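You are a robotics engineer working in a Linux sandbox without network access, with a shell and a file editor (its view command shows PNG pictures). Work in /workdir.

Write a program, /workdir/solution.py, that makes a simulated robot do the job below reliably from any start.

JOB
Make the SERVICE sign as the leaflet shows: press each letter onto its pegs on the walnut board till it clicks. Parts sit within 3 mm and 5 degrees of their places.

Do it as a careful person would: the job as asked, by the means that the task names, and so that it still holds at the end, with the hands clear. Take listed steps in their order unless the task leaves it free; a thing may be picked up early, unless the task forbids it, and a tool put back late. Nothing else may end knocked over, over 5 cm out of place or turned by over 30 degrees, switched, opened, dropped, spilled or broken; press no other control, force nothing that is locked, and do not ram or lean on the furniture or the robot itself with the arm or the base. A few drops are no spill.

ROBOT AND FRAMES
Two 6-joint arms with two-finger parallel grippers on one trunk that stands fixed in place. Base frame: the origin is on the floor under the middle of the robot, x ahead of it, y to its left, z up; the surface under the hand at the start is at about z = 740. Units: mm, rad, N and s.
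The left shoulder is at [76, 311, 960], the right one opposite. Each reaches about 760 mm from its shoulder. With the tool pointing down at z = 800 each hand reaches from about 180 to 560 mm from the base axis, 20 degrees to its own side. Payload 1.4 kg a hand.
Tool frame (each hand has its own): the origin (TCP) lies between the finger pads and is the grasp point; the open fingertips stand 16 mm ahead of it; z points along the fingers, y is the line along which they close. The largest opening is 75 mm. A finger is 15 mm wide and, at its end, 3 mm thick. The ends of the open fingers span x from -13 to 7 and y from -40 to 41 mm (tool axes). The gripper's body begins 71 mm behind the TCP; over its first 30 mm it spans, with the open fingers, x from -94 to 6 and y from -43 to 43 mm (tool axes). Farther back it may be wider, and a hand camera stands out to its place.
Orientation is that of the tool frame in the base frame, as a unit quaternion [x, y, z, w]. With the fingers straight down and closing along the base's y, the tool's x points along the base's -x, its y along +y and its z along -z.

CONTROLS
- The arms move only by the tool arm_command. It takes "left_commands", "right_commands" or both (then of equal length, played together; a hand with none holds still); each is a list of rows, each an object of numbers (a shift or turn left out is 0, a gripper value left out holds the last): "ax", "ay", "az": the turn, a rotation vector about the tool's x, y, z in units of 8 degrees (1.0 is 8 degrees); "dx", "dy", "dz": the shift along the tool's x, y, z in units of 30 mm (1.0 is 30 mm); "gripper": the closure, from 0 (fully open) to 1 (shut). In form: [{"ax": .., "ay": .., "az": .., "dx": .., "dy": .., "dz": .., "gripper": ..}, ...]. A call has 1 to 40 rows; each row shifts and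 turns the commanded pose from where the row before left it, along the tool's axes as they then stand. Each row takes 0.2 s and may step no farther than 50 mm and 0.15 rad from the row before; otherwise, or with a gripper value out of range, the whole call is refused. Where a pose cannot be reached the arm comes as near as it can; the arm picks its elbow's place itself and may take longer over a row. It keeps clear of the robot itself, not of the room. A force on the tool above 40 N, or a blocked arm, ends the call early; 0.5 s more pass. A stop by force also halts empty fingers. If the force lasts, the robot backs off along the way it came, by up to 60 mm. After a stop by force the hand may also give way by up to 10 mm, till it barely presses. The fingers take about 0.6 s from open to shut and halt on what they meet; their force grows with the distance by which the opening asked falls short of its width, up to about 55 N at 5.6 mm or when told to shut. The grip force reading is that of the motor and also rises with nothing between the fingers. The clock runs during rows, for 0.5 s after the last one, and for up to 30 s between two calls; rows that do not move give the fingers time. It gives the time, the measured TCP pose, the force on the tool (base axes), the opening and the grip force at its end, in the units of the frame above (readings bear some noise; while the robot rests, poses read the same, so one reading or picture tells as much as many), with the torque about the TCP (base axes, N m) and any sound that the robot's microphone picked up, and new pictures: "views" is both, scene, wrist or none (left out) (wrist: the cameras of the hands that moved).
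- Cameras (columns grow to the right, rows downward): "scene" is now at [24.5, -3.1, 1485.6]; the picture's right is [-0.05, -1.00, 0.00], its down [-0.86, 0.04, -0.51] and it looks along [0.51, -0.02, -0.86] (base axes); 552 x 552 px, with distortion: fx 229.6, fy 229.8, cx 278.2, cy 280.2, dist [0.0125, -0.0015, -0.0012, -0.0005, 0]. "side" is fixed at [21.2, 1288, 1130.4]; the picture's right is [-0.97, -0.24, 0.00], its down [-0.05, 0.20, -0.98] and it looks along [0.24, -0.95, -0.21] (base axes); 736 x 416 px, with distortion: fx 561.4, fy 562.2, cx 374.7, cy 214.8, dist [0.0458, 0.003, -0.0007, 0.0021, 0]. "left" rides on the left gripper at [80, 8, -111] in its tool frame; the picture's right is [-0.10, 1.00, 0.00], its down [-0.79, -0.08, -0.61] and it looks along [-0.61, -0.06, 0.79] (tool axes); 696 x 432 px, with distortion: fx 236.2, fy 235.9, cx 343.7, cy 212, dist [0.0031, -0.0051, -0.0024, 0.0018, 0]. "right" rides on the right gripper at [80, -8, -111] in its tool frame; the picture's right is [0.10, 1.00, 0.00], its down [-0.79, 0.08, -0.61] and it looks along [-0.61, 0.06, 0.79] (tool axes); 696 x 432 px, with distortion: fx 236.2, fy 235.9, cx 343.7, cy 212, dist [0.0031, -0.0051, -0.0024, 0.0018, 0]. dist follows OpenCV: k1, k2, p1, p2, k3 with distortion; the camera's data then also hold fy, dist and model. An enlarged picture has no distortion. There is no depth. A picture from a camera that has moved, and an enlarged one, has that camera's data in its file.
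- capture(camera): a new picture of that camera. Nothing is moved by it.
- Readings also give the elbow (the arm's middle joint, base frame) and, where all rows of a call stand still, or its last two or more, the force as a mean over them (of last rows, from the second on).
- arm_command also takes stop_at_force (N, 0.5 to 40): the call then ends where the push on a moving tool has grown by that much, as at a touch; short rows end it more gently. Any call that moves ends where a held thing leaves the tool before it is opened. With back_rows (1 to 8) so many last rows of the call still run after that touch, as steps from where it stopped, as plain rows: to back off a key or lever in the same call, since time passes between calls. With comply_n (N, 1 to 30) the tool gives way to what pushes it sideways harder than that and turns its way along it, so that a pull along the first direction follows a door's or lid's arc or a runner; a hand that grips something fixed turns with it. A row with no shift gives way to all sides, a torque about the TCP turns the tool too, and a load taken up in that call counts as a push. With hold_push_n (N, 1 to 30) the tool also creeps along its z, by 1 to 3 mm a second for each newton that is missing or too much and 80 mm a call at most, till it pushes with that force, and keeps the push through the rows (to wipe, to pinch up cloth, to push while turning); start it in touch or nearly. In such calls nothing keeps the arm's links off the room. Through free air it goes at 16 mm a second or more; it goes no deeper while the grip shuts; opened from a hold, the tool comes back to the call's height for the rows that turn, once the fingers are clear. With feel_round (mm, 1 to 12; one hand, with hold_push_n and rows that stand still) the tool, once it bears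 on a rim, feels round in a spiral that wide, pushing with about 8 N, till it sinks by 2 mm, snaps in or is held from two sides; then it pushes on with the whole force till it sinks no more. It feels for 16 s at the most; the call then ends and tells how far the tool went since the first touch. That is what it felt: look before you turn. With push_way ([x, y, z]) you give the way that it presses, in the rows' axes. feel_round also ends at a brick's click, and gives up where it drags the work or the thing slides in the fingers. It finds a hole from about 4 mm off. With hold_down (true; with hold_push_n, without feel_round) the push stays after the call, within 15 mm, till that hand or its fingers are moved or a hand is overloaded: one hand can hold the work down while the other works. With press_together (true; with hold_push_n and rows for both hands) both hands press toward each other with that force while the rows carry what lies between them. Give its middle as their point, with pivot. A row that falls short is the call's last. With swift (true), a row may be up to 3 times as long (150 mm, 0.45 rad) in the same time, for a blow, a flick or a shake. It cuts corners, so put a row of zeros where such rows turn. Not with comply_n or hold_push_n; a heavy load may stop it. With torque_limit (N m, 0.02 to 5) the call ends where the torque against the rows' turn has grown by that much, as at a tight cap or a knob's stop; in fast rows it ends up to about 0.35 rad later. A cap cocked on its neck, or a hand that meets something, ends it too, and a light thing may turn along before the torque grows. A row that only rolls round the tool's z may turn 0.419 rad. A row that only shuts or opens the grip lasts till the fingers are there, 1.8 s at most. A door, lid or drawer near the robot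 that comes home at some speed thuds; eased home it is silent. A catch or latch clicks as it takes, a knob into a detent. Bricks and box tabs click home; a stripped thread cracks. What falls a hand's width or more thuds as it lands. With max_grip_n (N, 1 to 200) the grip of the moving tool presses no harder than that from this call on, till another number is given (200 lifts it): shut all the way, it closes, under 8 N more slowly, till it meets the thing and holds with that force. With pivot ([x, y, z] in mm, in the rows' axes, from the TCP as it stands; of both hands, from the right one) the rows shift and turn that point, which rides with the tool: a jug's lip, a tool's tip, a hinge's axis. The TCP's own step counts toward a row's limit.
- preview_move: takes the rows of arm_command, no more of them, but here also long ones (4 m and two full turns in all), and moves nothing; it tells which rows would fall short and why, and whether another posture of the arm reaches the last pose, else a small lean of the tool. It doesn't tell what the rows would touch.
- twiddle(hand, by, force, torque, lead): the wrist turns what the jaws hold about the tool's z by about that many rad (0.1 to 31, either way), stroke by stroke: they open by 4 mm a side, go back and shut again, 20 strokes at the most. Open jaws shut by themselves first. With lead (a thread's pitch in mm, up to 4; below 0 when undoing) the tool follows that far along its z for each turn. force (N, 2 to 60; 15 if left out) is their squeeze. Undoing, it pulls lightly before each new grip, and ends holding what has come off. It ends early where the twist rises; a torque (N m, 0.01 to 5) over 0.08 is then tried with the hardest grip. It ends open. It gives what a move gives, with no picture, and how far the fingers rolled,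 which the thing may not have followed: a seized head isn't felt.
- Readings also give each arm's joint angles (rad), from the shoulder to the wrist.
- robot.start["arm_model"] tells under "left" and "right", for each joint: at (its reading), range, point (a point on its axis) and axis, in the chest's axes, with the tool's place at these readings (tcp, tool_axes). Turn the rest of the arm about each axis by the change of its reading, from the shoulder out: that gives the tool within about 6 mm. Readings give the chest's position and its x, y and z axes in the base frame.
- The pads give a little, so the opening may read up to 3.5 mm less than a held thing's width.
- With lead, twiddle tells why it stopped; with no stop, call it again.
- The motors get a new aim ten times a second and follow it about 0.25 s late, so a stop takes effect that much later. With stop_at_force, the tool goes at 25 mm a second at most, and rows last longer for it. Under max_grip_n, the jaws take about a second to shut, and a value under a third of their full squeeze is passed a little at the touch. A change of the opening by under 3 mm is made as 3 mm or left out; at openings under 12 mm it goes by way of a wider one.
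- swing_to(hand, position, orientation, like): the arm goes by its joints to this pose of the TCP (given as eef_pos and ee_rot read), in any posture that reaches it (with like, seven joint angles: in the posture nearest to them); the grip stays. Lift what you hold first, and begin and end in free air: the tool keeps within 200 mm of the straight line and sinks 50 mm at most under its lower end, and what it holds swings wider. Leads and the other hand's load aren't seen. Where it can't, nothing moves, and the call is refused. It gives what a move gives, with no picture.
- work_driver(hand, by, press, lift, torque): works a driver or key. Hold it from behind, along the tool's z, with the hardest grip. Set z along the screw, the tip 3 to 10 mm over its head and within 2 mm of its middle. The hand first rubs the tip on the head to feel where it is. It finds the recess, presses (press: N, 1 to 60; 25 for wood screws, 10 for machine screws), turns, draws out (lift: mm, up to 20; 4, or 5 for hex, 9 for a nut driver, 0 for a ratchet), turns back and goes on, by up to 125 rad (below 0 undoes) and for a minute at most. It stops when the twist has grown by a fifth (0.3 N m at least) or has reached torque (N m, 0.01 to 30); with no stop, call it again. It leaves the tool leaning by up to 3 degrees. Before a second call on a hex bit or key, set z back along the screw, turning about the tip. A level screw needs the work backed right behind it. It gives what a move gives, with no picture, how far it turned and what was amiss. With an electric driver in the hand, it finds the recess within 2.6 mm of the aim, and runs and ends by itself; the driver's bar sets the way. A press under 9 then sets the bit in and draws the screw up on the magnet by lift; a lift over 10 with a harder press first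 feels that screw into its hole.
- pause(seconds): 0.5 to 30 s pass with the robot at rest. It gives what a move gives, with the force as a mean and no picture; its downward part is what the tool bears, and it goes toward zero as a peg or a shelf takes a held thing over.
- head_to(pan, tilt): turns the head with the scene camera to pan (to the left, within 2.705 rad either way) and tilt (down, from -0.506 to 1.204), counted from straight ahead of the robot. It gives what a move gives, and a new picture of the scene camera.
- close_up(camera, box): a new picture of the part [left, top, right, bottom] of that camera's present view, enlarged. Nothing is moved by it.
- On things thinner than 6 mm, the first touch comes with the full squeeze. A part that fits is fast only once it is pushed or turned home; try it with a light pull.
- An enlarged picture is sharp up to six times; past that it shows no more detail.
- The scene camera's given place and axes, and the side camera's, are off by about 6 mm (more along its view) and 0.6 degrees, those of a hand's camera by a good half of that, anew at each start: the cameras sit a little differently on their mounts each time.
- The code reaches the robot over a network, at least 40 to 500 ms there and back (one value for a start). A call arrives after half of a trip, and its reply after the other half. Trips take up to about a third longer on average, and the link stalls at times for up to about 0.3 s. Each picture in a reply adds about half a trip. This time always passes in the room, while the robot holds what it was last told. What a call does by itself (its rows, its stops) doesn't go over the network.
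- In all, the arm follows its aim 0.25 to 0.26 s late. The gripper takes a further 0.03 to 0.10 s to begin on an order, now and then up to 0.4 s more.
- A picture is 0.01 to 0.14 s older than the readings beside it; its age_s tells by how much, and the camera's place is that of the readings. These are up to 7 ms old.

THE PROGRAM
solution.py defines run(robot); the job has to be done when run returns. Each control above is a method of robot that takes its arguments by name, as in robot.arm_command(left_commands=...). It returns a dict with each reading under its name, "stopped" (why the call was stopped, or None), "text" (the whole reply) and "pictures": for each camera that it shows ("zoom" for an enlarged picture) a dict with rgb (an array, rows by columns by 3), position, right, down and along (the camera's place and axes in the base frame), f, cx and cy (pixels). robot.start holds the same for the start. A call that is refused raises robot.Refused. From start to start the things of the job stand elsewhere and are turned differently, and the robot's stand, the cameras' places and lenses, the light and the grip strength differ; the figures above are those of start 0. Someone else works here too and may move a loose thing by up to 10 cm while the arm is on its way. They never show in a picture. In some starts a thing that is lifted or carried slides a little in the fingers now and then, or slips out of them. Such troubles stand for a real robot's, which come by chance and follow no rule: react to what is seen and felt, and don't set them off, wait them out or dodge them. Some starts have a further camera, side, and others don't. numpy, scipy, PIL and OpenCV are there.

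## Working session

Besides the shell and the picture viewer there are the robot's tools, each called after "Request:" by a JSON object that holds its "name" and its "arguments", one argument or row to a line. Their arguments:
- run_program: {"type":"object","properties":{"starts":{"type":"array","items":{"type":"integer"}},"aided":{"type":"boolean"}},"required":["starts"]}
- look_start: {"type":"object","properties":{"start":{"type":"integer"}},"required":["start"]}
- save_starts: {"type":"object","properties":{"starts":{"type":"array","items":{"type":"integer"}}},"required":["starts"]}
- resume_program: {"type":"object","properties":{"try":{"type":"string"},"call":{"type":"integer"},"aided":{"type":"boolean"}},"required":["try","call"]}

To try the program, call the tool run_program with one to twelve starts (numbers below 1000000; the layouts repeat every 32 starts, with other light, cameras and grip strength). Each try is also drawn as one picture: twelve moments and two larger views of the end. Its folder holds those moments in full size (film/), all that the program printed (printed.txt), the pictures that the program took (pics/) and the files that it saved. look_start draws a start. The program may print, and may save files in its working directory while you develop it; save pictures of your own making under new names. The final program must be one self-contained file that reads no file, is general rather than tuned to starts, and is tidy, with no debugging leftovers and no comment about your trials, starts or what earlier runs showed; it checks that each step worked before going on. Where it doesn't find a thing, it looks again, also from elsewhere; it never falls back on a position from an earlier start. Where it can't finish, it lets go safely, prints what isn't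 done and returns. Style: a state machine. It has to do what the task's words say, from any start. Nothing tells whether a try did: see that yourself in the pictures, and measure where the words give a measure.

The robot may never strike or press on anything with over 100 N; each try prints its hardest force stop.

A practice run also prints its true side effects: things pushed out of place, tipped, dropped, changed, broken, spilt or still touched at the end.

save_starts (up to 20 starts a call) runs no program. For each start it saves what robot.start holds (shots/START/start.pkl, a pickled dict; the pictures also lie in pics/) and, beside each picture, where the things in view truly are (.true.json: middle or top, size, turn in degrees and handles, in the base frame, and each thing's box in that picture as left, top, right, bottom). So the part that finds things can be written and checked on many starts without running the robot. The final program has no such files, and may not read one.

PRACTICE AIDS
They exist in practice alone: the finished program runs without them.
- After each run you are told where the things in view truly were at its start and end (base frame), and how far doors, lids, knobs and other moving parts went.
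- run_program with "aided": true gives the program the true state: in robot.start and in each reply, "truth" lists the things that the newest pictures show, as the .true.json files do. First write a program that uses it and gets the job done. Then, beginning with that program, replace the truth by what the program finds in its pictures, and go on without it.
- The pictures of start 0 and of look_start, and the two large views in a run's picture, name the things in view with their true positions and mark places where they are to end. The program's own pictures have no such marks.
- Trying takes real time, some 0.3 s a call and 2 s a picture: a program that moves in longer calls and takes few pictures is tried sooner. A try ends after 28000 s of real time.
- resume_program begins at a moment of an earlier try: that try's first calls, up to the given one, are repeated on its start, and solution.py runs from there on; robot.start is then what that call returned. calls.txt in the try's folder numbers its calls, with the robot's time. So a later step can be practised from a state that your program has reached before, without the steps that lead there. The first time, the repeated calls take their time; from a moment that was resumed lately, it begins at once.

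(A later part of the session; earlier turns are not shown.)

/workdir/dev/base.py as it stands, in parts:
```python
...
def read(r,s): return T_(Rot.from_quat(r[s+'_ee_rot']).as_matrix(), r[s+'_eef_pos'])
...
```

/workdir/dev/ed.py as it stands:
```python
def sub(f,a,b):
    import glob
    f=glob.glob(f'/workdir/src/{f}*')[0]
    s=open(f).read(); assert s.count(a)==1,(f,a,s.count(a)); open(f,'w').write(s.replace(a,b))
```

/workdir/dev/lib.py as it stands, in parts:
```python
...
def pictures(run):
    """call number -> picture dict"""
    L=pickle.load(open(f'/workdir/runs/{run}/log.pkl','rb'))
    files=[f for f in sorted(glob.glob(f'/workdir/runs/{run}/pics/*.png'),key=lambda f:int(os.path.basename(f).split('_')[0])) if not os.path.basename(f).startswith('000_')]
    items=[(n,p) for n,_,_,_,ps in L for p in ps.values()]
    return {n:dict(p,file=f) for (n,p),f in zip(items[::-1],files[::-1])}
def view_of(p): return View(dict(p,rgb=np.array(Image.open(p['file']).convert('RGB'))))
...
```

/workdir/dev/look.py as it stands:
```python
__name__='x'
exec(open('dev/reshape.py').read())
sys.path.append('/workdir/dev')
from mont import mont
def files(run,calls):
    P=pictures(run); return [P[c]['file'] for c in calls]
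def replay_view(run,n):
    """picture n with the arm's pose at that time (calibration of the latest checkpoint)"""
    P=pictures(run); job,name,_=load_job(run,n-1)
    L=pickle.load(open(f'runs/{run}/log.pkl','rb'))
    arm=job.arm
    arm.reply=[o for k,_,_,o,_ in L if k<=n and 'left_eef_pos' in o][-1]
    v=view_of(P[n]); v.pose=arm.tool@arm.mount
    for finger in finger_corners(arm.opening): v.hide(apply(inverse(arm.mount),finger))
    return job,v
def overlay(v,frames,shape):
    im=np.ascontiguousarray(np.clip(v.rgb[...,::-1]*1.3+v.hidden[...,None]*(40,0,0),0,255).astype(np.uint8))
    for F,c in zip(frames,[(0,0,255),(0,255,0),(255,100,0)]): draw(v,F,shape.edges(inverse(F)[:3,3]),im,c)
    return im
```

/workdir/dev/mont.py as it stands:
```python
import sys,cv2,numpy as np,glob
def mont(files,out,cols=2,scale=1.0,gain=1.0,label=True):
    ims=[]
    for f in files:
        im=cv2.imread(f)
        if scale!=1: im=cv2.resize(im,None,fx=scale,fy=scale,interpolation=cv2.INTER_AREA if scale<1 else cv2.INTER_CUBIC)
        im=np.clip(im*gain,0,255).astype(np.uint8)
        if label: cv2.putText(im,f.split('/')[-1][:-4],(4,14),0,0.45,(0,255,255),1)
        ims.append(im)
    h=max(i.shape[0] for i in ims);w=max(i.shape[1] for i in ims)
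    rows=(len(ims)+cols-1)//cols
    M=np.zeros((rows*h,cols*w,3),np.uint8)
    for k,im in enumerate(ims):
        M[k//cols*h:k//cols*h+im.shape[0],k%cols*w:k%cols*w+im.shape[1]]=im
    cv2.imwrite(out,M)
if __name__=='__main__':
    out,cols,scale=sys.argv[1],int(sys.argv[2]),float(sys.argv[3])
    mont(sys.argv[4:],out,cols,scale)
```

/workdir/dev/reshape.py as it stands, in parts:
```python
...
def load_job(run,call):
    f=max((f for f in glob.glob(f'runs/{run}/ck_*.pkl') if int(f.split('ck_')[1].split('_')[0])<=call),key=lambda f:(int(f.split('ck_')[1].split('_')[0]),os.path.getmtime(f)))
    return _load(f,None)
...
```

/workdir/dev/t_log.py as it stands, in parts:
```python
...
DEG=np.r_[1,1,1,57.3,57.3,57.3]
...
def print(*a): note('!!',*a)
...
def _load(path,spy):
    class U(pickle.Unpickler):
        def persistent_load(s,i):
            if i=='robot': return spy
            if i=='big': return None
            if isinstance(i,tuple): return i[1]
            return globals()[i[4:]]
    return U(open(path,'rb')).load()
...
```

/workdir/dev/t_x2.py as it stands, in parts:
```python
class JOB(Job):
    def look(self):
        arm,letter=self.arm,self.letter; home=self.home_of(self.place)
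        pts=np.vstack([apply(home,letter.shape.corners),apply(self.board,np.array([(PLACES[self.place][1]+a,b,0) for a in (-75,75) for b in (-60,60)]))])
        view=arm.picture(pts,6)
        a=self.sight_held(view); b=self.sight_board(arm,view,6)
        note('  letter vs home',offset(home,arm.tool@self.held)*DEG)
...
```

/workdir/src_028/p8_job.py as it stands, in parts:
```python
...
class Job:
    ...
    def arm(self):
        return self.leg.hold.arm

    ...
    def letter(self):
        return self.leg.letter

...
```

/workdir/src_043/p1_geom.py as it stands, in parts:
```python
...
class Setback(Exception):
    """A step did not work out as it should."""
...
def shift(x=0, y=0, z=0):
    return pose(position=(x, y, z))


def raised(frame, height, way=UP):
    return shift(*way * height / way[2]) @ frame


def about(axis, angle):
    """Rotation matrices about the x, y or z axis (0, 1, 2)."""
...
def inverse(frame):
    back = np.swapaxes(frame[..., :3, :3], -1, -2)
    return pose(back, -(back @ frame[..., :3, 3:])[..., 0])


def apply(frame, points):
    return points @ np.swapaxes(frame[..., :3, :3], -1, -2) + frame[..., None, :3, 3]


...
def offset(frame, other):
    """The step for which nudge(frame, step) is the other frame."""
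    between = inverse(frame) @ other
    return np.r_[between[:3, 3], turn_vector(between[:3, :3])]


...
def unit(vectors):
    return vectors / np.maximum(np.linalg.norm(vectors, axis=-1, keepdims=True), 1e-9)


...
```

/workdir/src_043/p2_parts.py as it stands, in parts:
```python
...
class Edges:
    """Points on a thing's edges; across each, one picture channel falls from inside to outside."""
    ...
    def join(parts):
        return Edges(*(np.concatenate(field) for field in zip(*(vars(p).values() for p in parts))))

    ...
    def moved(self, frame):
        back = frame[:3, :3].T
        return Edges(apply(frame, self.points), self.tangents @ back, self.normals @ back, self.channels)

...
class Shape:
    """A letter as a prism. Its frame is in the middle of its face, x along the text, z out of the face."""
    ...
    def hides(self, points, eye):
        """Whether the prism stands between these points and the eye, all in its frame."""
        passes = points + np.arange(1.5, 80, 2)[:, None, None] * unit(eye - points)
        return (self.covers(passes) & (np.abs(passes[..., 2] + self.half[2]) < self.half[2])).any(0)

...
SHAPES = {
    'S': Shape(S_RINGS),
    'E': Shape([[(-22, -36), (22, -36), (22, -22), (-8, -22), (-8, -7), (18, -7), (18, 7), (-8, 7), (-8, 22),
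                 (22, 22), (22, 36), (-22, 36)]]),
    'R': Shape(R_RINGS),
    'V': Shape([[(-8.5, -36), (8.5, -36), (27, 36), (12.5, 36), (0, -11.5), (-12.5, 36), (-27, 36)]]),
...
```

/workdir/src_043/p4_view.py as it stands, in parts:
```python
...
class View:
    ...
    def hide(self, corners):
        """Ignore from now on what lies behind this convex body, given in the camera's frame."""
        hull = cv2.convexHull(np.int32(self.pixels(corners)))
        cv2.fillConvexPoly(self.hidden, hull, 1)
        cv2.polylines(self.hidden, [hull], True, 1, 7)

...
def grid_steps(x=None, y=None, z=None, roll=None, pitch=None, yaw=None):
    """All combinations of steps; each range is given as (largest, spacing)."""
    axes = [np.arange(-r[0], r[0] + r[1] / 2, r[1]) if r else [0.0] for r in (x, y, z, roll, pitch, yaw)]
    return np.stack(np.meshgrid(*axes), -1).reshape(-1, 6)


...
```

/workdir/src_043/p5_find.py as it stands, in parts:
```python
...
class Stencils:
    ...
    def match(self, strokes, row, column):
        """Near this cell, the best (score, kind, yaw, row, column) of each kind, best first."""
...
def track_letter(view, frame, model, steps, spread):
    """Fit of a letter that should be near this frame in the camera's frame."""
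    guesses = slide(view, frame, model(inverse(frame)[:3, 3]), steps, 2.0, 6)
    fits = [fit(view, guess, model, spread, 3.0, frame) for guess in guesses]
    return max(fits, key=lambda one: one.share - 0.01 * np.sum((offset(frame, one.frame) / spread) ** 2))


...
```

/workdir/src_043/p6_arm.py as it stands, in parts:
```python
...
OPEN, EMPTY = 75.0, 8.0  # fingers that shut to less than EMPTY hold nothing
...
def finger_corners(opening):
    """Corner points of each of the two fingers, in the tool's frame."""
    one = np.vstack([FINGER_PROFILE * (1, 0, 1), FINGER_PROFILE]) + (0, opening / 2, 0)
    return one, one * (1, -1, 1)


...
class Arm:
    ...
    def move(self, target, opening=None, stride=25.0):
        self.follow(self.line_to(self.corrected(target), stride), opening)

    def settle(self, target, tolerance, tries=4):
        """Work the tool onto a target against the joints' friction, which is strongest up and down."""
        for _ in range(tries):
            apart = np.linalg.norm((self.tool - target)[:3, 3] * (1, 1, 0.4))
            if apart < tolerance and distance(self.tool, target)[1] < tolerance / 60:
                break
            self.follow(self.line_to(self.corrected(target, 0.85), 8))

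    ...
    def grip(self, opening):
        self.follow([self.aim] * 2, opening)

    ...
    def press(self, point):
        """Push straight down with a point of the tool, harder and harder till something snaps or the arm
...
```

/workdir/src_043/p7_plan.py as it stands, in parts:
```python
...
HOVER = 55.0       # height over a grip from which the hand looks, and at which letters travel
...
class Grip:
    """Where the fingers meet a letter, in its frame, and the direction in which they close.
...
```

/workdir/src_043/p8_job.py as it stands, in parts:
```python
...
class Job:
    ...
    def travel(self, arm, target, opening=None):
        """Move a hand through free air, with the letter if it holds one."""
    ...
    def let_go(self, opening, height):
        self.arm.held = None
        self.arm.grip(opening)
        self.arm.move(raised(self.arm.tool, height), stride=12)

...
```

View /tmp/v.png

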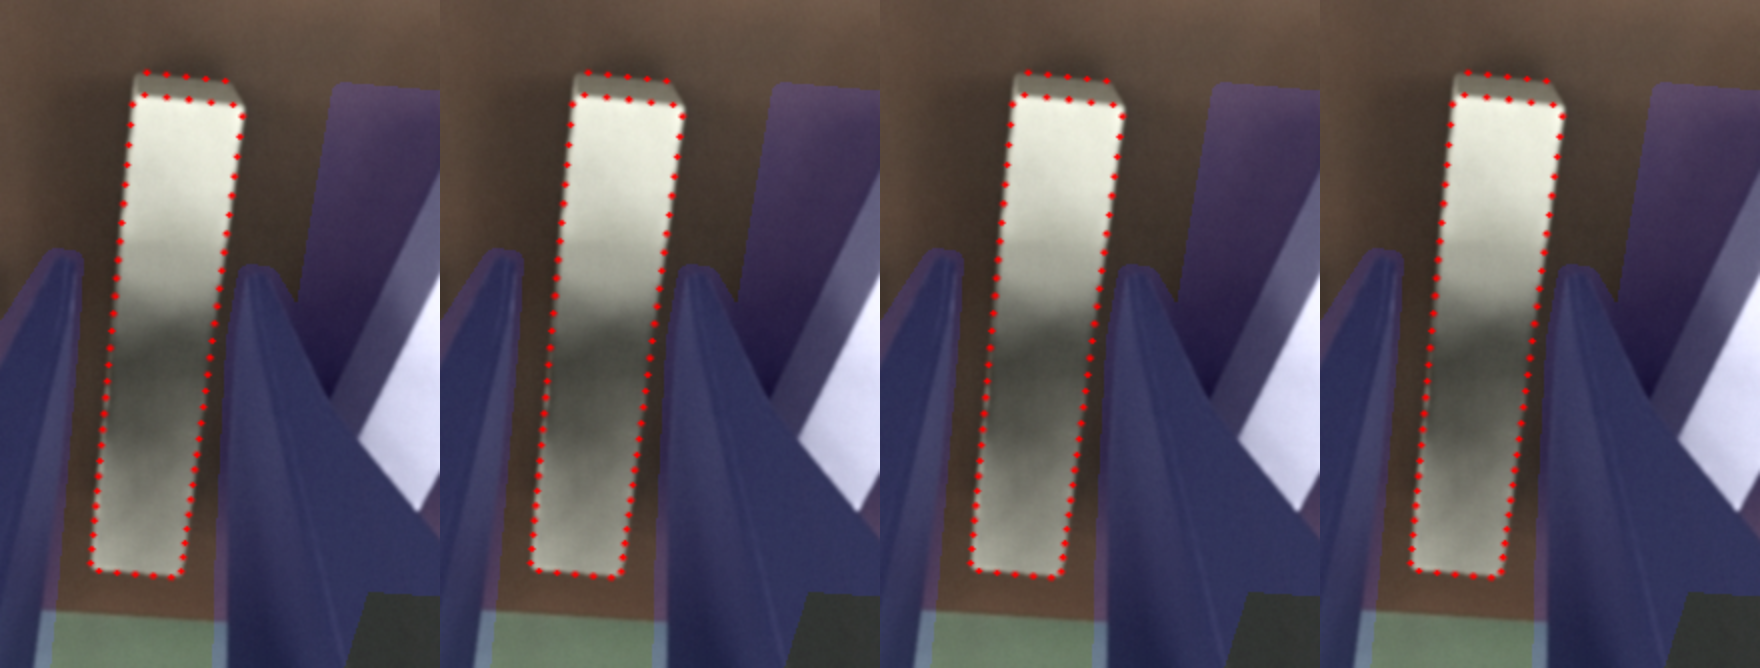

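```bash
cd /workdir; cat > /tmp/a.py <<'EOF'
exec(open('dev/look.py').read())
run='043_start114'
L=pickle.load(open(f'runs/{run}/log.pkl','rb'))
job,_,_=load_job(run,363); arm=job.arm
for n,name,k,o,_ in L:
    if 358<=n<=378 and 'right_eef_pos' in o:
        arm.reply=o; T=inverse(job.goal)@arm.tool
        tip=apply(T,np.array([(6,0,16.)]))[0]
        print(n,name,len(k.get('right_commands',[])),tip,o['right_opening'],o['right_contact_force'],o.get('right_torque'),o.get('heard'),o['stopped'],T[:3,2],T[:3,1])
P=pictures(run)
ims=[cv2.imread(P[n]['file']) for n in (363,378)]
cv2.imwrite('/tmp/v.png',np.hstack([cv2.resize(i,(696,434)) for i in ims]))
EOF
python3 /tmp/a.py; cat runs/043_start114/printed.txt | head -20; ls runs/043_start114 | grep -v ck_
```

```text
358 arm_command 2 [ -0.57 -12.02 -12.63] 13.3 [-1.8, -1.2, 2.4] [-0.03, -0.01, -0.01] None None [ 0.   -0.22 -0.97] [-1.  0. -0.]
359 arm_command 2 [ -1.74 -11.55 -12.92] 13.3 [1.3, 0.2, 6.2] [0.0, -0.06, 0.04] None None [-0.   -0.22 -0.98] [-1. -0.  0.]
360 arm_command 1 [ -0.34 -10.72 -12.64] 13.3 [3.7, 0.6, 5.5] [-0.02, 0.0, -0.03] None None [-0.01 -0.21 -0.98] [-1.  0.  0.]
361 arm_command 2 [ -0.45  -9.79 -16.09] 23.4 [2.4, 0.6, 3.4] [-0.05, -0.03, 0.03] None None [-0.01 -0.21 -0.98] [-1.  0.  0.]
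362 arm_command 5 [  0.83 -13.57   0.78] 23.4 [-0.9, -0.2, 0.0] [0.03, 0.0, -0.01] None None [ 0.   -0.22 -0.97] [-1.  0. -0.]
364 arm_command 9 [ 0.27  0.66 16.2 ] 13.3 [0.9, -0.9, 0.6] [-0.02, 0.02, 0.0] None None [-0.    0.16 -0.99] [-1. -0.  0.]
365 arm_command 2 [0.74 0.93 8.89] 12.9 [0.8, 0.6, 0.6] [0.02, -0.02, 0.01] None None [-0.    0.18 -0.98] [-1.  0.  0.]
366 arm_command 2 [0.35 1.38 7.26] 12.9 [1.4, 0.8, 0.5] [-0.01, 0.03, -0.02] None None [-0.    0.18 -0.98] [-1.  0.  0.]
367 arm_command 2 [-0.67  1.23  7.31] 12.9 [0.6, 0.3, 0.5] [0.04, -0.01, 0.01] None None [-0.    0.19 -0.98] [-1.  0.  0.]
368 arm_command 2 [-0.83  1.24  6.85] 12.9 [-0.4, -1.1, 2.3] [-0.02, 0.01, -0.01] None None [ 0.    0.18 -0.98] [-1. -0. -0.]
369 arm_command 2 [-0.58  1.34  6.67] 12.9 [-0.1, -0.6, 2.4] [0.0, 0.06, -0.01] None None [-0.    0.18 -0.98] [-1.  0.  0.]
370 arm_command 3 [-1.01  1.99  2.1 ] 12.9 [0.8, -1.0, 12.5] [-0.01, 0.17, 0.04] None None [-0.    0.18 -0.98] [-1.  0.  0.]
371 arm_command 3 [-0.54  3.06 -0.01] 12.9 [0.9, -0.4, 15.4] [0.01, -0.07, 0.02] None None [-0.01  0.18 -0.98] [-1.    0.    0.01]
372 arm_command 3 [-1.39  2.38 -1.11] 12.9 [-1.0, -0.4, 20.0] [0.07, -0.19, 0.06] None None [-0.    0.18 -0.98] [-1. -0.  0.]
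373 arm_command 3 [-0.31  0.02 -2.61] 12.9 [1.5, 0.2, 23.9] [0.0, -0.12, -0.04] None None [-0.    0.17 -0.99] [-1. -0.  0.]
374 arm_command 3 [-0.46 -0.6  -4.8 ] 12.9 [2.6, 0.4, 28.0] [-0.04, -0.03, 0.01] None None [-0.    0.17 -0.99] [-1. -0.  0.]
375 arm_command 8 [-0.89  3.97  2.79] 12.9 [0.3, -0.2, -0.4] [-0.02, 0.02, 0.01] None None [-0.01  0.18 -0.98] [-1.    0.    0.01]
376 arm_command 3 [ 4.28 -5.73 11.29] 12.9 [-0.3, -1.3, -1.7] [-0.04, 0.02, -0.01] None None [ 0.02  0.15 -0.99] [-1.   -0.   -0.02]
377 arm_command 9 [ -0.34 -12.54   3.71] 74.5 [-1.8, -0.7, -0.5] [0.0, -0.02, -0.03] None None [ 0.   -0.21 -0.98] [-1. -0. -0.]
placed 7
calls.txt
film
film.png
log.pkl
notes.txt
pics
printed.txt
solution.py
```

View /tmp/v.png

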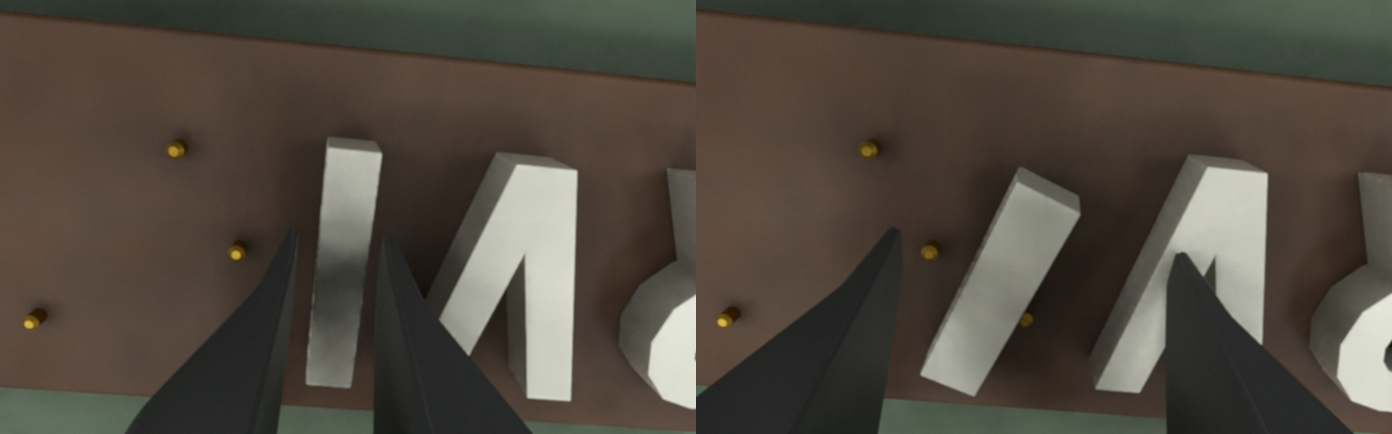

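```bash
cd /workdir; cat > dev/test_tips.py <<'EOF'
exec(open('dev/look.py').read())
A={};B={};C={};O=[]
for d in sorted(sum((glob.glob(f'runs/{a}*') for a in sys.argv[1:]),[])):
    run=d.split('/')[-1]
    if not os.path.exists(d+'/log.pkl'): continue
    L=pickle.load(open(d+'/log.pkl','rb')); R={n:(k,o) for n,name,k,o,_ in L if 'left_eef_pos' in o and name=='arm_command'}
    cks=sorted((int(f.split('ck_')[1].split('_')[0]),os.path.getmtime(f),f) for f in glob.glob(d+'/ck_*.pkl'))
    for (n,_,f),(n2,_,f2) in zip(cks,cks[1:]):
        if not f.endswith('_press.pkl'): continue
        job=_load(f,None)[0]; arm=job.arm; kind=job.letter.kind
        def tip(o):
            arm.reply=o; return apply(inverse(job.goal)@arm.tool,np.array([(6,0,16.),(-5.3,0,16)]))[:,2].min()
        A.setdefault(kind,[]).append(tip(arm.reply))
        calls=[m for m in range(n+1,n2+1) if m in R]
        opened=[m for m in calls if R[m][0][arm.side+'_commands'][0].get('gripper')==0]
        if opened:
            m=opened[-1]; B.setdefault(kind,[]).append(tip(R[m-1][1])); O.append((kind,round(R[m-1][1][arm.side+'_opening'])))
            C.setdefault(kind,[]).append(tip(R[calls[-1]][1]))
for name,X in (('after let go',A),('after press lift',B),('back at view',C)):
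    print(name)
    for k,x in X.items(): print('  ',k,len(x),np.percentile(x,[0,5,25,50,100]).round(1))
print(Counter(O))
EOF
python3 dev/test_tips.py 036 037 038 043
```

```text
after let go
   S 48 [ 4.6  7.1  9.  10.7 39.6]
   E 94 [ 1.7  6.6  8.2 10.1 38.9]
   R 72 [-0.7  4.5  7.4  9.4 37.9]
   V 48 [ 6.1  7.   8.8 11.1 37.9]
   I 49 [-1.8  4.   7.9  9.9 37.8]
   C 48 [ 5.1  6.8  9.2 10.7 33.3]
after press lift
   S 48 [ 4.3  4.8  7.7  9.6 18.1]
   E 94 [ 2.5  5.6  7.7  9.3 17.3]
   R 72 [ 2.7  3.9  6.5  8.  16. ]
   V 48 [ 5.   5.7  7.7  8.8 13.9]
   I 49 [ 4.8  5.6  7.5  9.3 15. ]
   C 48 [ 3.3  5.6  8.4  9.8 13.4]
back at view
   S 48 [ 4.8  5.8  9.2 11.2 35.5]
   E 94 [ 0.5  4.2  8.2 11.2 37.2]
   R 72 [-3.5  1.6  7.4 10.  35.6]
   V 48 [ 3.9  5.9  8.4 11.1 37.5]
   I 49 [ 0.5  2.7  8.1 10.3 35.2]
   C 48 [ 5.4  7.2 10.4 11.9 29.2]
Counter({('E', 0): 94, ('R', 0): 72, ('S', 0): 48, ('I', 0): 48, ('C', 31): 47, ('V', 23): 34, ('V', 25): 8, ('V', 24): 5, ('V', 26): 1, ('C', 30): 1, ('I', 13): 1})
```

```bash
cd /workdir; python3 - <<'EOF'
import glob,re
from collections import Counter
for d in sorted(glob.glob('runs/03[678]*')+glob.glob('runs/043*')):
    out=[];cur=None
    for l in open(d+'/notes.txt'):
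        m=re.match(r'\[(\d+) \d+s\] +(.*)',l)
        if not m: continue
        x=m.group(2)
        if x.startswith('INSPECT R'):
            if cur: out.append(cur)
            out.append('S' if x.endswith('True') else '-'); cur=None; act=True
        elif x.startswith('INSPECT'): act=False; cur=None
        elif x.startswith('press ') and not x.startswith('press pose') and act:
            cur=x.split()[1]+'/'+x.rstrip(']').split()[-1]
    print(d[5:],' '.join(out))
EOF
```

```text
036_start100 - 24.0/25.5 S
036_start101 - 25.7/28.4 S
036_start102 - 27.2/28.7 S
036_start103 - 24.0/25.4 S
036_start104 - 27.5/28.8 - 24.0/25. S
036_start105 - 24.0/26.5 S
036_start106 - 26.0/28.1 S
036_start107 - 26.0/26.5 - 24.0/25.7 S
036_start108 - 24.0/22.5 - 24.0/25.2 S
036_start109 - 28.0/30.1 - 28.1/29.9 - 24.0/27.7 S
036_start123 - 24.0/26.4 S
036_start91 - 24.0/25.7 - 20.0/23.1 - 20.0/23.7 - 24.0/27.3 S
037_start110 - 24.0/25.8 - 24.0/26.2 S
037_start111 - 26.3/27.4 S
037_start112 - 23.6/27.8 S
037_start113 - 26.0/27.7 S
037_start114 - 24.0/27.6 S
037_start115 - 20.0/21.7 - 20.0/19.8 S
037_start116 - 26.5/28.2 S
037_start117 - 24.0/25.9 - 24.0/26.3 S
037_start118 - 24.0/24.8 S
037_start119 - 26.0/27.6 S
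037_start155 - 20.0/24.1 - 24.0/26.4 S
037_start187 - 20.0/22.9 - 20.0/23.4 - 20.0/23.8 - 20.0/22.5 - 20.0/22.3 - 20.0/24.2 - 20.0/22.8 - 20.0/23. - 20.0/22.2 - 20.0/23.2 - 24.0/25.9 - - 24.0/25.8 - 24.0/26.6 S
038_start81 - 20.0/23.1 S - 28.0/29.6 - 26.0/27.6 - 26.6/27.4 -
038_start83 - 20.0/22. S - 26.0/27.8 - 27.0/27.2 - 27.5/28.4 -
038_start85 - 20.0/22.1 S - 26.3/27.8 - 27.6/28.5 - 26.9/27.5 -
043_start10 - 16.0/19.5 S
043_start114 - 16.0/18.3 S
043_start120 - 16.0/17.9 S
043_start121 - 16.0/17.9 S
043_start122 - 16.0/19.7 S
043_start124 - 12.0/14.2 S
043_start125 - 20.0/20.9 S
043_start126 - 16.0/19. S
043_start127 - 20.0/22.8 S
043_start128 - 16.0/18.1 S
043_start129 - 16.0/18.1 S
043_start130 - 20.0/22.9 S
```

```bash
cd /workdir; python3 - <<'EOF'
import sys; sys.path.append('dev')
from ed import sub
sub('p2','''class Shape:
    """A letter as a prism. Its frame is in the middle of its face, x along the text, z out of the face."""
    CELL, HALF = 0.25, 64

    def __init__(self, rings, thickness=19.0):''','''class Shape:
    """A letter as a prism. Its frame is in the middle of its face, x along the text, z out of the face."""
    CELL, HALF = 0.25, 64

    def __init__(self, rings, thickness=THICKNESS):''')
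sub('p2','''BRIGHT, WALNUT, BRASS, DARK, ANY = range(5)''','''THICKNESS = 18.4  # of a letter
BRIGHT, WALNUT, BRASS, DARK, ANY = range(5)''')
sub('p2',"""Shape([[(-9.5, -36), (9.5, -36), (9.5, 36), (-9.5, 36)]], 14.0)""","""Shape([np.array([(-1, -1), (1, -1), (1, 1), (-1, 1)]) * (THICKNESS / 2, 36)], 14.0)""")
sub('p2','SEAT_HEIGHT = 20.3','SEAT_HEIGHT = 19.9')
sub('p5','(SHAPES[kind].thickness - 19)','(SHAPES[kind].thickness - THICKNESS)')
sub('p7',"Grip(0, 0, 0, 19)","Grip(0, 0, 0, THICKNESS)")
sub('p8',"TABLE_Z + 19)","TABLE_Z + THICKNESS)")
sub('p8','''        self.arm.move(raised(self.arm.tool, height), stride=12)
''','''        self.arm.rise(height)
''')
sub('p8','''self.let_go(self.leg.hold.grip.width + 9, 32)''','''self.let_go(self.leg.hold.grip.width + 9, 36)''')
sub('p8','''        self.travel(arm, raised(target, 16), opening)
        arm.move(raised(target, 6), stride=10)
        arm.sink(raised(target, -2), 1.0, 2)
        self.firm_presses += arm.press(tip)
        arm.move(raised(target, 18), stride=12)
''','''        self.travel(arm, raised(target, 18))
        arm.grip(opening)
        if arm.opening > opening + 4:
            self.let_go(OPEN, 20)
            raise Setback('the fingers caught on something')
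        arm.move(raised(target, 6), stride=10)
        arm.sink(raised(target, -2), 1.0, 2)
        self.firm_presses += arm.press(tip)
        arm.rise(20)
''')
sub('p8','''        arm.move(raised(arm.tool, HOVER), stride=12)
        return self.survey''','''        arm.rise(HOVER)
        return self.survey''')
sub('p8','''        arm.move(raised(arm.tool, HOVER))
        return self.survey''','''        arm.rise(HOVER)
        return self.survey''')
sub('p6','''    def sink(self''','''    def rise(self, height):
        target = raised(self.tool, height)
        self.move(target, stride=12)
        self.settle(target, 2.5, 2)

    def sink(self''')
EOF
cat > dev/test_held.py <<'EOF'
exec(open('dev/look.py').read())
import os
if not os.path.exists('/tmp/held.pkl'):
    data=[]
    for d in sorted(glob.glob('runs/03[678]*')+glob.glob('runs/043*')):
        run=d.split('/')[-1]; P=pictures(run)
        L=pickle.load(open(d+'/log.pkl','rb')); R={n:o for n,name,k,o,_ in L if 'left_eef_pos' in o}
        cks=sorted((int(f.split('ck_')[1].split('_')[0]),os.path.getmtime(f),f) for f in glob.glob(d+'/ck_*.pkl'))
        for (n,_,f),(n2,_,f2),(n3,_,f3) in zip(cks,cks[1:],cks[2:]):
            if f.endswith('_align.pkl') and f2.endswith('_insert.pkl') and f3.endswith('_inspect.pkl'):
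                job=_load(f,None)[0]; arm=job.arm
                pics=[m for m in range(n+1,n3+1) if m in P]
                if len(pics)==2:
                    op=R[max(m for m in R if m<=pics[0])][arm.side+'_opening']
                    data.append((run,job.letter.kind,job.leg.hold.grip.degrees,arm.mount,arm.held,op,[P[m] for m in pics]))
    pickle.dump(data,open('/tmp/held.pkl','wb'))
data=pickle.load(open('/tmp/held.pkl','rb'))
for a in sys.argv[1:]: exec(a)
res={}
for run,kind,deg,mount,held,op,pics in data:
    sh=SHAPES[kind]; out=[]; h=held
    for p in pics:
        v=view_of(p)
        for finger in finger_corners(op): v.hide(apply(inverse(mount),finger))
        steps=(grid_steps((3,1),(4,1),(6,2),yaw=(0.06,0.03)).reshape(-1,3)@about(2,radians(deg)).T).reshape(-1,6)
        r=track_letter(v,inverse(mount)@h,sh.edges,steps,(5,8,8,.2,.2,.2)); h=mount@r.frame; out.append((h,r.share))
    a=offset(held,out[0][0])*DEG; b=offset(out[0][0],out[1][0])*DEG
    res.setdefault(kind,[]).append([*a[:3],*b[:4],out[0][1],out[1][1]])
    if np.abs(b[:3]).max()>1: print(run,kind,a,b,round(out[0][1],2),round(out[1][1],2))
for k,x in sorted(res.items()):
    x=np.array(x); print(k,len(x),'med',np.median(x,0),'sd',x.std(0))
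EOF
time python3 dev/test_held.py
```

```text
036_start105 C [-0.17  0.16 -0.21  1.    0.3   1.36] [ 0.    0.56 -2.15  1.05 -0.21 -0.38] 0.87 0.92
037_start114 V [-0.39 -0.44 -0.64  0.35 -0.82 -1.23] [-0.98  1.05 -3.84 -1.84  2.57  0.93] 0.88 0.7
037_start114 I [ 0.11  1.45  0.25 -0.25  0.05  0.13] [-0.01  0.21 -1.07 -0.24  0.12 -0.03] 0.86 1.0
043_start114 I [ 0.18 -0.07  4.16 -0.49 -0.2   0.41] [-0.24  0.41 -4.84  0.33 -0.42 -0.15] 0.86 0.95
043_start125 V [-0.38 -0.05  1.05 -1.54  1.81 -0.35] [ 0.12  0.28 -1.24 -0.02  2.78  0.3 ] 0.97 0.92
C 36 med [-0.17  0.16  0.54 -0.02 -0.02  0.02 -0.01  0.89  0.91] sd [0.06 0.93 1.   0.02 0.1  0.36 0.18 0.03 0.03]
E 74 med [ 0.12 -0.73  0.69 -0.   -0.04  0.06 -0.06  0.99  1.  ] sd [0.05 1.01 1.18 0.02 0.05 0.04 0.04 0.04 0.02]
I 28 med [ 0.05 -0.44  0.95  0.01  0.02 -0.02  0.02  1.    1.  ] sd [0.1  0.95 0.89 0.09 0.11 0.92 0.12 0.05 0.03]
R 37 med [ 0.1  -0.52  0.51 -0.   -0.04  0.04 -0.04  0.93  0.96] sd [0.12 0.96 0.59 0.03 0.05 0.04 0.04 0.06 0.06]
S 34 med [ 0.33 -0.46  0.63  0.01 -0.07  0.07 -0.05  0.87  0.96] sd [0.58 0.95 0.76 0.03 0.04 0.05 0.05 0.04 0.03]
V 37 med [-0.19 -0.26 -0.13  0.02 -0.08  0.22 -0.02  0.94  0.95] sd [0.28 0.84 0.85 0.17 0.21 0.74 0.4  0.04 0.05]
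real	0m47.141s
user	0m46.105s
sys	0m1.247s
```

```bash
cd /workdir; cat > /tmp/var.py <<'EOF'
def edges2(self, eye):
    foot = self.rim.moved(shift(z=-self.thickness))
    facing = (unit(eye - foot.points) * foot.normals).sum(1)
    rim=replace(self.rim,channels=np.where(facing<0.06,ANY,BRIGHT))
    foot=replace(foot,channels=np.full(len(facing),FOOT))
    foot, rim = foot[facing > 0.11], rim[np.abs(facing - 0.06) > 0.05]
    return Edges.join([rim, foot[~self.hides(foot.points + 0.4 * foot.normals, eye)]])
Shape.edges=edges2
EOF
(python3 dev/test_held.py "FOOT=ANY" "exec(open('/tmp/var.py').read())" > /tmp/h1.txt &  python3 dev/test_held.py "FOOT=BRIGHT" "exec(open('/tmp/var.py').read())" > /tmp/h2.txt; wait); cat /tmp/h1.txt; echo; cat /tmp/h2.txt
```

```text
036_start105 C [-0.16  0.17 -0.25  0.99  0.21  1.3 ] [-0.02  0.54 -2.12  1.05 -0.1  -0.31] 0.95 0.94
036_start108 V [ 0.42 -1.77 -3.27  5.19  0.35 -0.27] [ 0.2  -0.11  1.15  1.85  5.42 -0.02] 1.0 0.99
037_start111 V [-0.5   1.29 -2.89  4.63 -0.02 -0.14] [ 0.26 -0.17  1.23  1.12  4.07  0.06] 1.0 0.97
037_start114 I [-0.01  1.79 -1.66 -0.65  0.26  0.15] [ 0.08 -0.33  1.79  0.33  0.79  0.07] 1.0 1.0
037_start118 I [-0.05  1.84  0.36 -0.6   1.33  0.05] [ 0.1  -0.26  1.54  0.34 -1.5  -0.08] 1.0 1.0
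C 36 med [-0.16  0.17  0.51 -0.02 -0.02  0.03 -0.    0.95  0.95] sd [0.06 0.94 1.   0.02 0.1  0.36 0.18 0.02 0.03]
E 74 med [ 0.12 -0.74  0.71 -0.   -0.04  0.05 -0.05  1.    1.  ] sd [0.05 1.02 1.18 0.03 0.04 0.04 0.04 0.02 0.02]
I 28 med [ 0.04 -0.43  0.83  0.02  0.03 -0.02  0.03  1.    1.  ] sd [0.11 1.   0.76 0.12 0.17 0.49 0.16 0.01 0.  ]
R 37 med [ 0.1  -0.54  0.56 -0.   -0.03  0.02 -0.02  0.99  0.99] sd [0.12 0.96 0.59 0.02 0.03 0.03 0.03 0.03 0.03]
S 34 med [ 0.33 -0.47  0.63  0.02 -0.07  0.09 -0.02  0.97  0.97] sd [0.58 0.95 0.76 0.03 0.04 0.06 0.05 0.02 0.03]
V 37 med [-0.21 -0.38  0.32  0.03 -0.03  0.07 -0.04  0.97  1.  ] sd [0.27 0.84 0.99 0.05 0.08 0.28 0.37 0.04 0.03]

036_start105 C [-0.16  0.18 -0.26  1.    0.22  1.33] [-0.01  0.54 -2.1   1.05 -0.13 -0.36] 0.91 0.92
036_start108 V [ 0.42 -1.78 -3.27  5.2   0.35 -0.27] [ 0.2  -0.1   1.16  1.84  5.42 -0.02] 1.0 0.99
037_start111 V [-0.5   1.29 -2.89  4.63 -0.02 -0.14] [ 0.27 -0.17  1.23  1.12  4.07  0.06] 1.0 0.97
037_start114 I [-0.01  1.79 -1.66 -0.65  0.26  0.15] [ 0.08 -0.33  1.79  0.33  0.79  0.07] 1.0 1.0
037_start118 I [-0.06  1.84  0.43 -0.57  1.16  0.08] [ 0.11 -0.25  1.47  0.31 -1.34 -0.11] 1.0 1.0
C 36 med [-0.17  0.17  0.51 -0.02 -0.02  0.04 -0.01  0.93  0.92] sd [0.06 0.93 1.   0.02 0.1  0.35 0.18 0.02 0.03]
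E 74 med [ 0.12 -0.73  0.7  -0.   -0.04  0.06 -0.06  0.99  1.  ] sd [0.05 1.01 1.18 0.03 0.05 0.04 0.04 0.03 0.02]
I 28 med [ 0.03 -0.44  0.83  0.01  0.02 -0.    0.03  1.    1.  ] sd [0.11 1.   0.76 0.12 0.16 0.48 0.17 0.01 0.  ]
R 37 med [ 0.1  -0.51  0.51 -0.   -0.04  0.04 -0.03  0.95  0.98] sd [0.12 0.96 0.59 0.03 0.05 0.04 0.04 0.03 0.03]
S 34 med [ 0.33 -0.47  0.62  0.02 -0.06  0.07 -0.    0.9   0.96] sd [0.58 0.95 0.75 0.03 0.03 0.06 0.05 0.04 0.02]
V 37 med [-0.21 -0.38  0.32  0.03 -0.03  0.07 -0.04  0.97  1.  ] sd [0.27 0.84 0.99 0.05 0.07 0.28 0.37 0.04 0.03]
```

```bash
cd /workdir; cat > /tmp/var2.py <<'EOF'
def falls(self, drops):
    change = np.maximum(drops[..., [BRIGHT]], K*np.abs(drops[..., [WALNUT]]))
    return np.concatenate([drops, change], -1)[np.arange(len(drops)), ..., self.channels]
Edges.falls=falls
EOF
(python3 dev/test_held.py "FOOT=ANY;K=1" "exec(open('/tmp/var.py').read())" "exec(open('/tmp/var2.py').read())" > /tmp/h1.txt &  python3 dev/test_held.py "FOOT=ANY;K=0.5" "exec(open('/tmp/var.py').read())" "exec(open('/tmp/var2.py').read())" > /tmp/h2.txt; wait); cat /tmp/h1.txt; echo; cat /tmp/h2.txt
```

```text
036_start105 C [-0.16  0.18 -0.25  1.    0.21  1.31] [-0.02  0.54 -2.12  1.05 -0.11 -0.32] 0.92 0.94
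036_start108 V [  1.92  -2.16   5.87 -10.5    2.89   2.12] [-0.86  1.68 -7.77 17.37  2.75 -1.48] 0.98 0.99
037_start111 V [ 0.88  0.58  5.87 -7.89  1.31  1.69] [-0.9   1.51 -7.32 13.41  2.65 -1.26] 0.72 0.99
037_start114 I [-0.    1.77 -1.53 -0.62  0.49  0.17] [ 0.07 -0.3   1.65  0.3   0.57  0.05] 1.0 1.0
037_start118 V [-0.06  0.13  0.16 -1.19  1.87  0.37] [-0.03  0.22 -1.16  1.62 -0.4   0.07] 0.93 0.95
037_start118 I [-0.18  1.87  0.22 -0.33 -0.71  0.06] [ 0.28 -0.28  1.68  0.06  0.42 -0.07] 1.0 1.0
043_start120 V [ 0.07  1.94 -0.75  0.44  1.14 -0.51] [-0.26 -0.84  1.41 -1.   -0.43 -0.53] 0.92 0.97
C 36 med [-0.16  0.17  0.51 -0.03 -0.02  0.03 -0.01  0.94  0.93] sd [0.06 0.94 1.   0.02 0.1  0.35 0.18 0.03 0.03]
E 74 med [ 0.12 -0.74  0.71 -0.   -0.04  0.05 -0.04  1.    1.  ] sd [0.05 1.02 1.18 0.03 0.04 0.04 0.04 0.03 0.02]
I 28 med [ 0.04 -0.43  0.81  0.02  0.03 -0.02  0.04  1.    1.  ] sd [0.11 1.   0.75 0.11 0.16 0.49 0.21 0.01 0.  ]
R 37 med [ 0.1  -0.53  0.56  0.   -0.04  0.03 -0.03  0.99  0.99] sd [0.12 0.96 0.59 0.03 0.04 0.04 0.04 0.03 0.03]
S 34 med [ 0.33 -0.48  0.65  0.02 -0.06  0.07 -0.07  0.94  0.97] sd [0.59 0.95 0.76 0.03 0.04 0.05 0.06 0.03 0.03]
V 37 med [-0.16 -0.32  0.2   0.02 -0.04  0.08 -0.02  0.98  0.98] sd [0.45 0.82 1.44 0.21 0.4  1.76 3.54 0.05 0.04]

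036_start105 C [-0.17  0.16 -0.22  1.    0.28  1.34] [-0.    0.55 -2.15  1.04 -0.18 -0.36] 0.89 0.92
037_start111 V [ 0.78  0.68  5.24 -7.13  1.26  1.56] [-0.84  1.24 -6.72 12.66  2.7  -1.16] 0.7 0.99
037_start114 V [-0.4  -0.44 -0.65  0.33 -0.82 -1.22] [-1.    1.08 -3.9  -1.82  2.6   0.92] 0.92 0.72
037_start118 I [-0.16  1.87  0.24 -0.36 -0.46  0.04] [ 0.26 -0.27  1.66  0.09  0.23 -0.07] 1.0 1.0
043_start114 I [ 0.18 -0.08  4.16 -0.49 -0.26  0.41] [ 0.02  0.07 -2.89  0.43 -0.17 -0.22] 0.86 1.0
043_start125 V [-0.37 -0.05  1.06 -1.53  1.69 -0.37] [ 0.08  0.47 -1.17  1.52 -0.21  0.33] 1.0 0.92
C 36 med [-0.17  0.16  0.53 -0.02 -0.02  0.02 -0.01  0.93  0.92] sd [0.06 0.93 1.   0.02 0.1  0.36 0.18 0.03 0.03]
E 74 med [ 0.12 -0.73  0.69 -0.   -0.04  0.06 -0.06  1.    1.  ] sd [0.05 1.01 1.18 0.02 0.05 0.04 0.04 0.03 0.02]
I 28 med [ 0.04 -0.44  0.85  0.02  0.02 -0.02  0.02  1.    1.  ] sd [0.11 0.97 0.88 0.1  0.1  0.66 0.12 0.04 0.  ]
R 37 med [ 0.1  -0.52  0.52  0.   -0.04  0.04 -0.04  0.99  0.98] sd [0.12 0.96 0.59 0.03 0.05 0.04 0.04 0.03 0.03]
S 34 med [ 0.33 -0.46  0.64  0.01 -0.06  0.07 -0.06  0.93  0.98] sd [0.58 0.95 0.76 0.03 0.04 0.05 0.05 0.03 0.03]
V 37 med [-0.19 -0.28  0.08  0.02 -0.05  0.11 -0.02  0.98  0.98] sd [0.31 0.8  1.18 0.22 0.31 1.31 2.17 0.06 0.05]
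```

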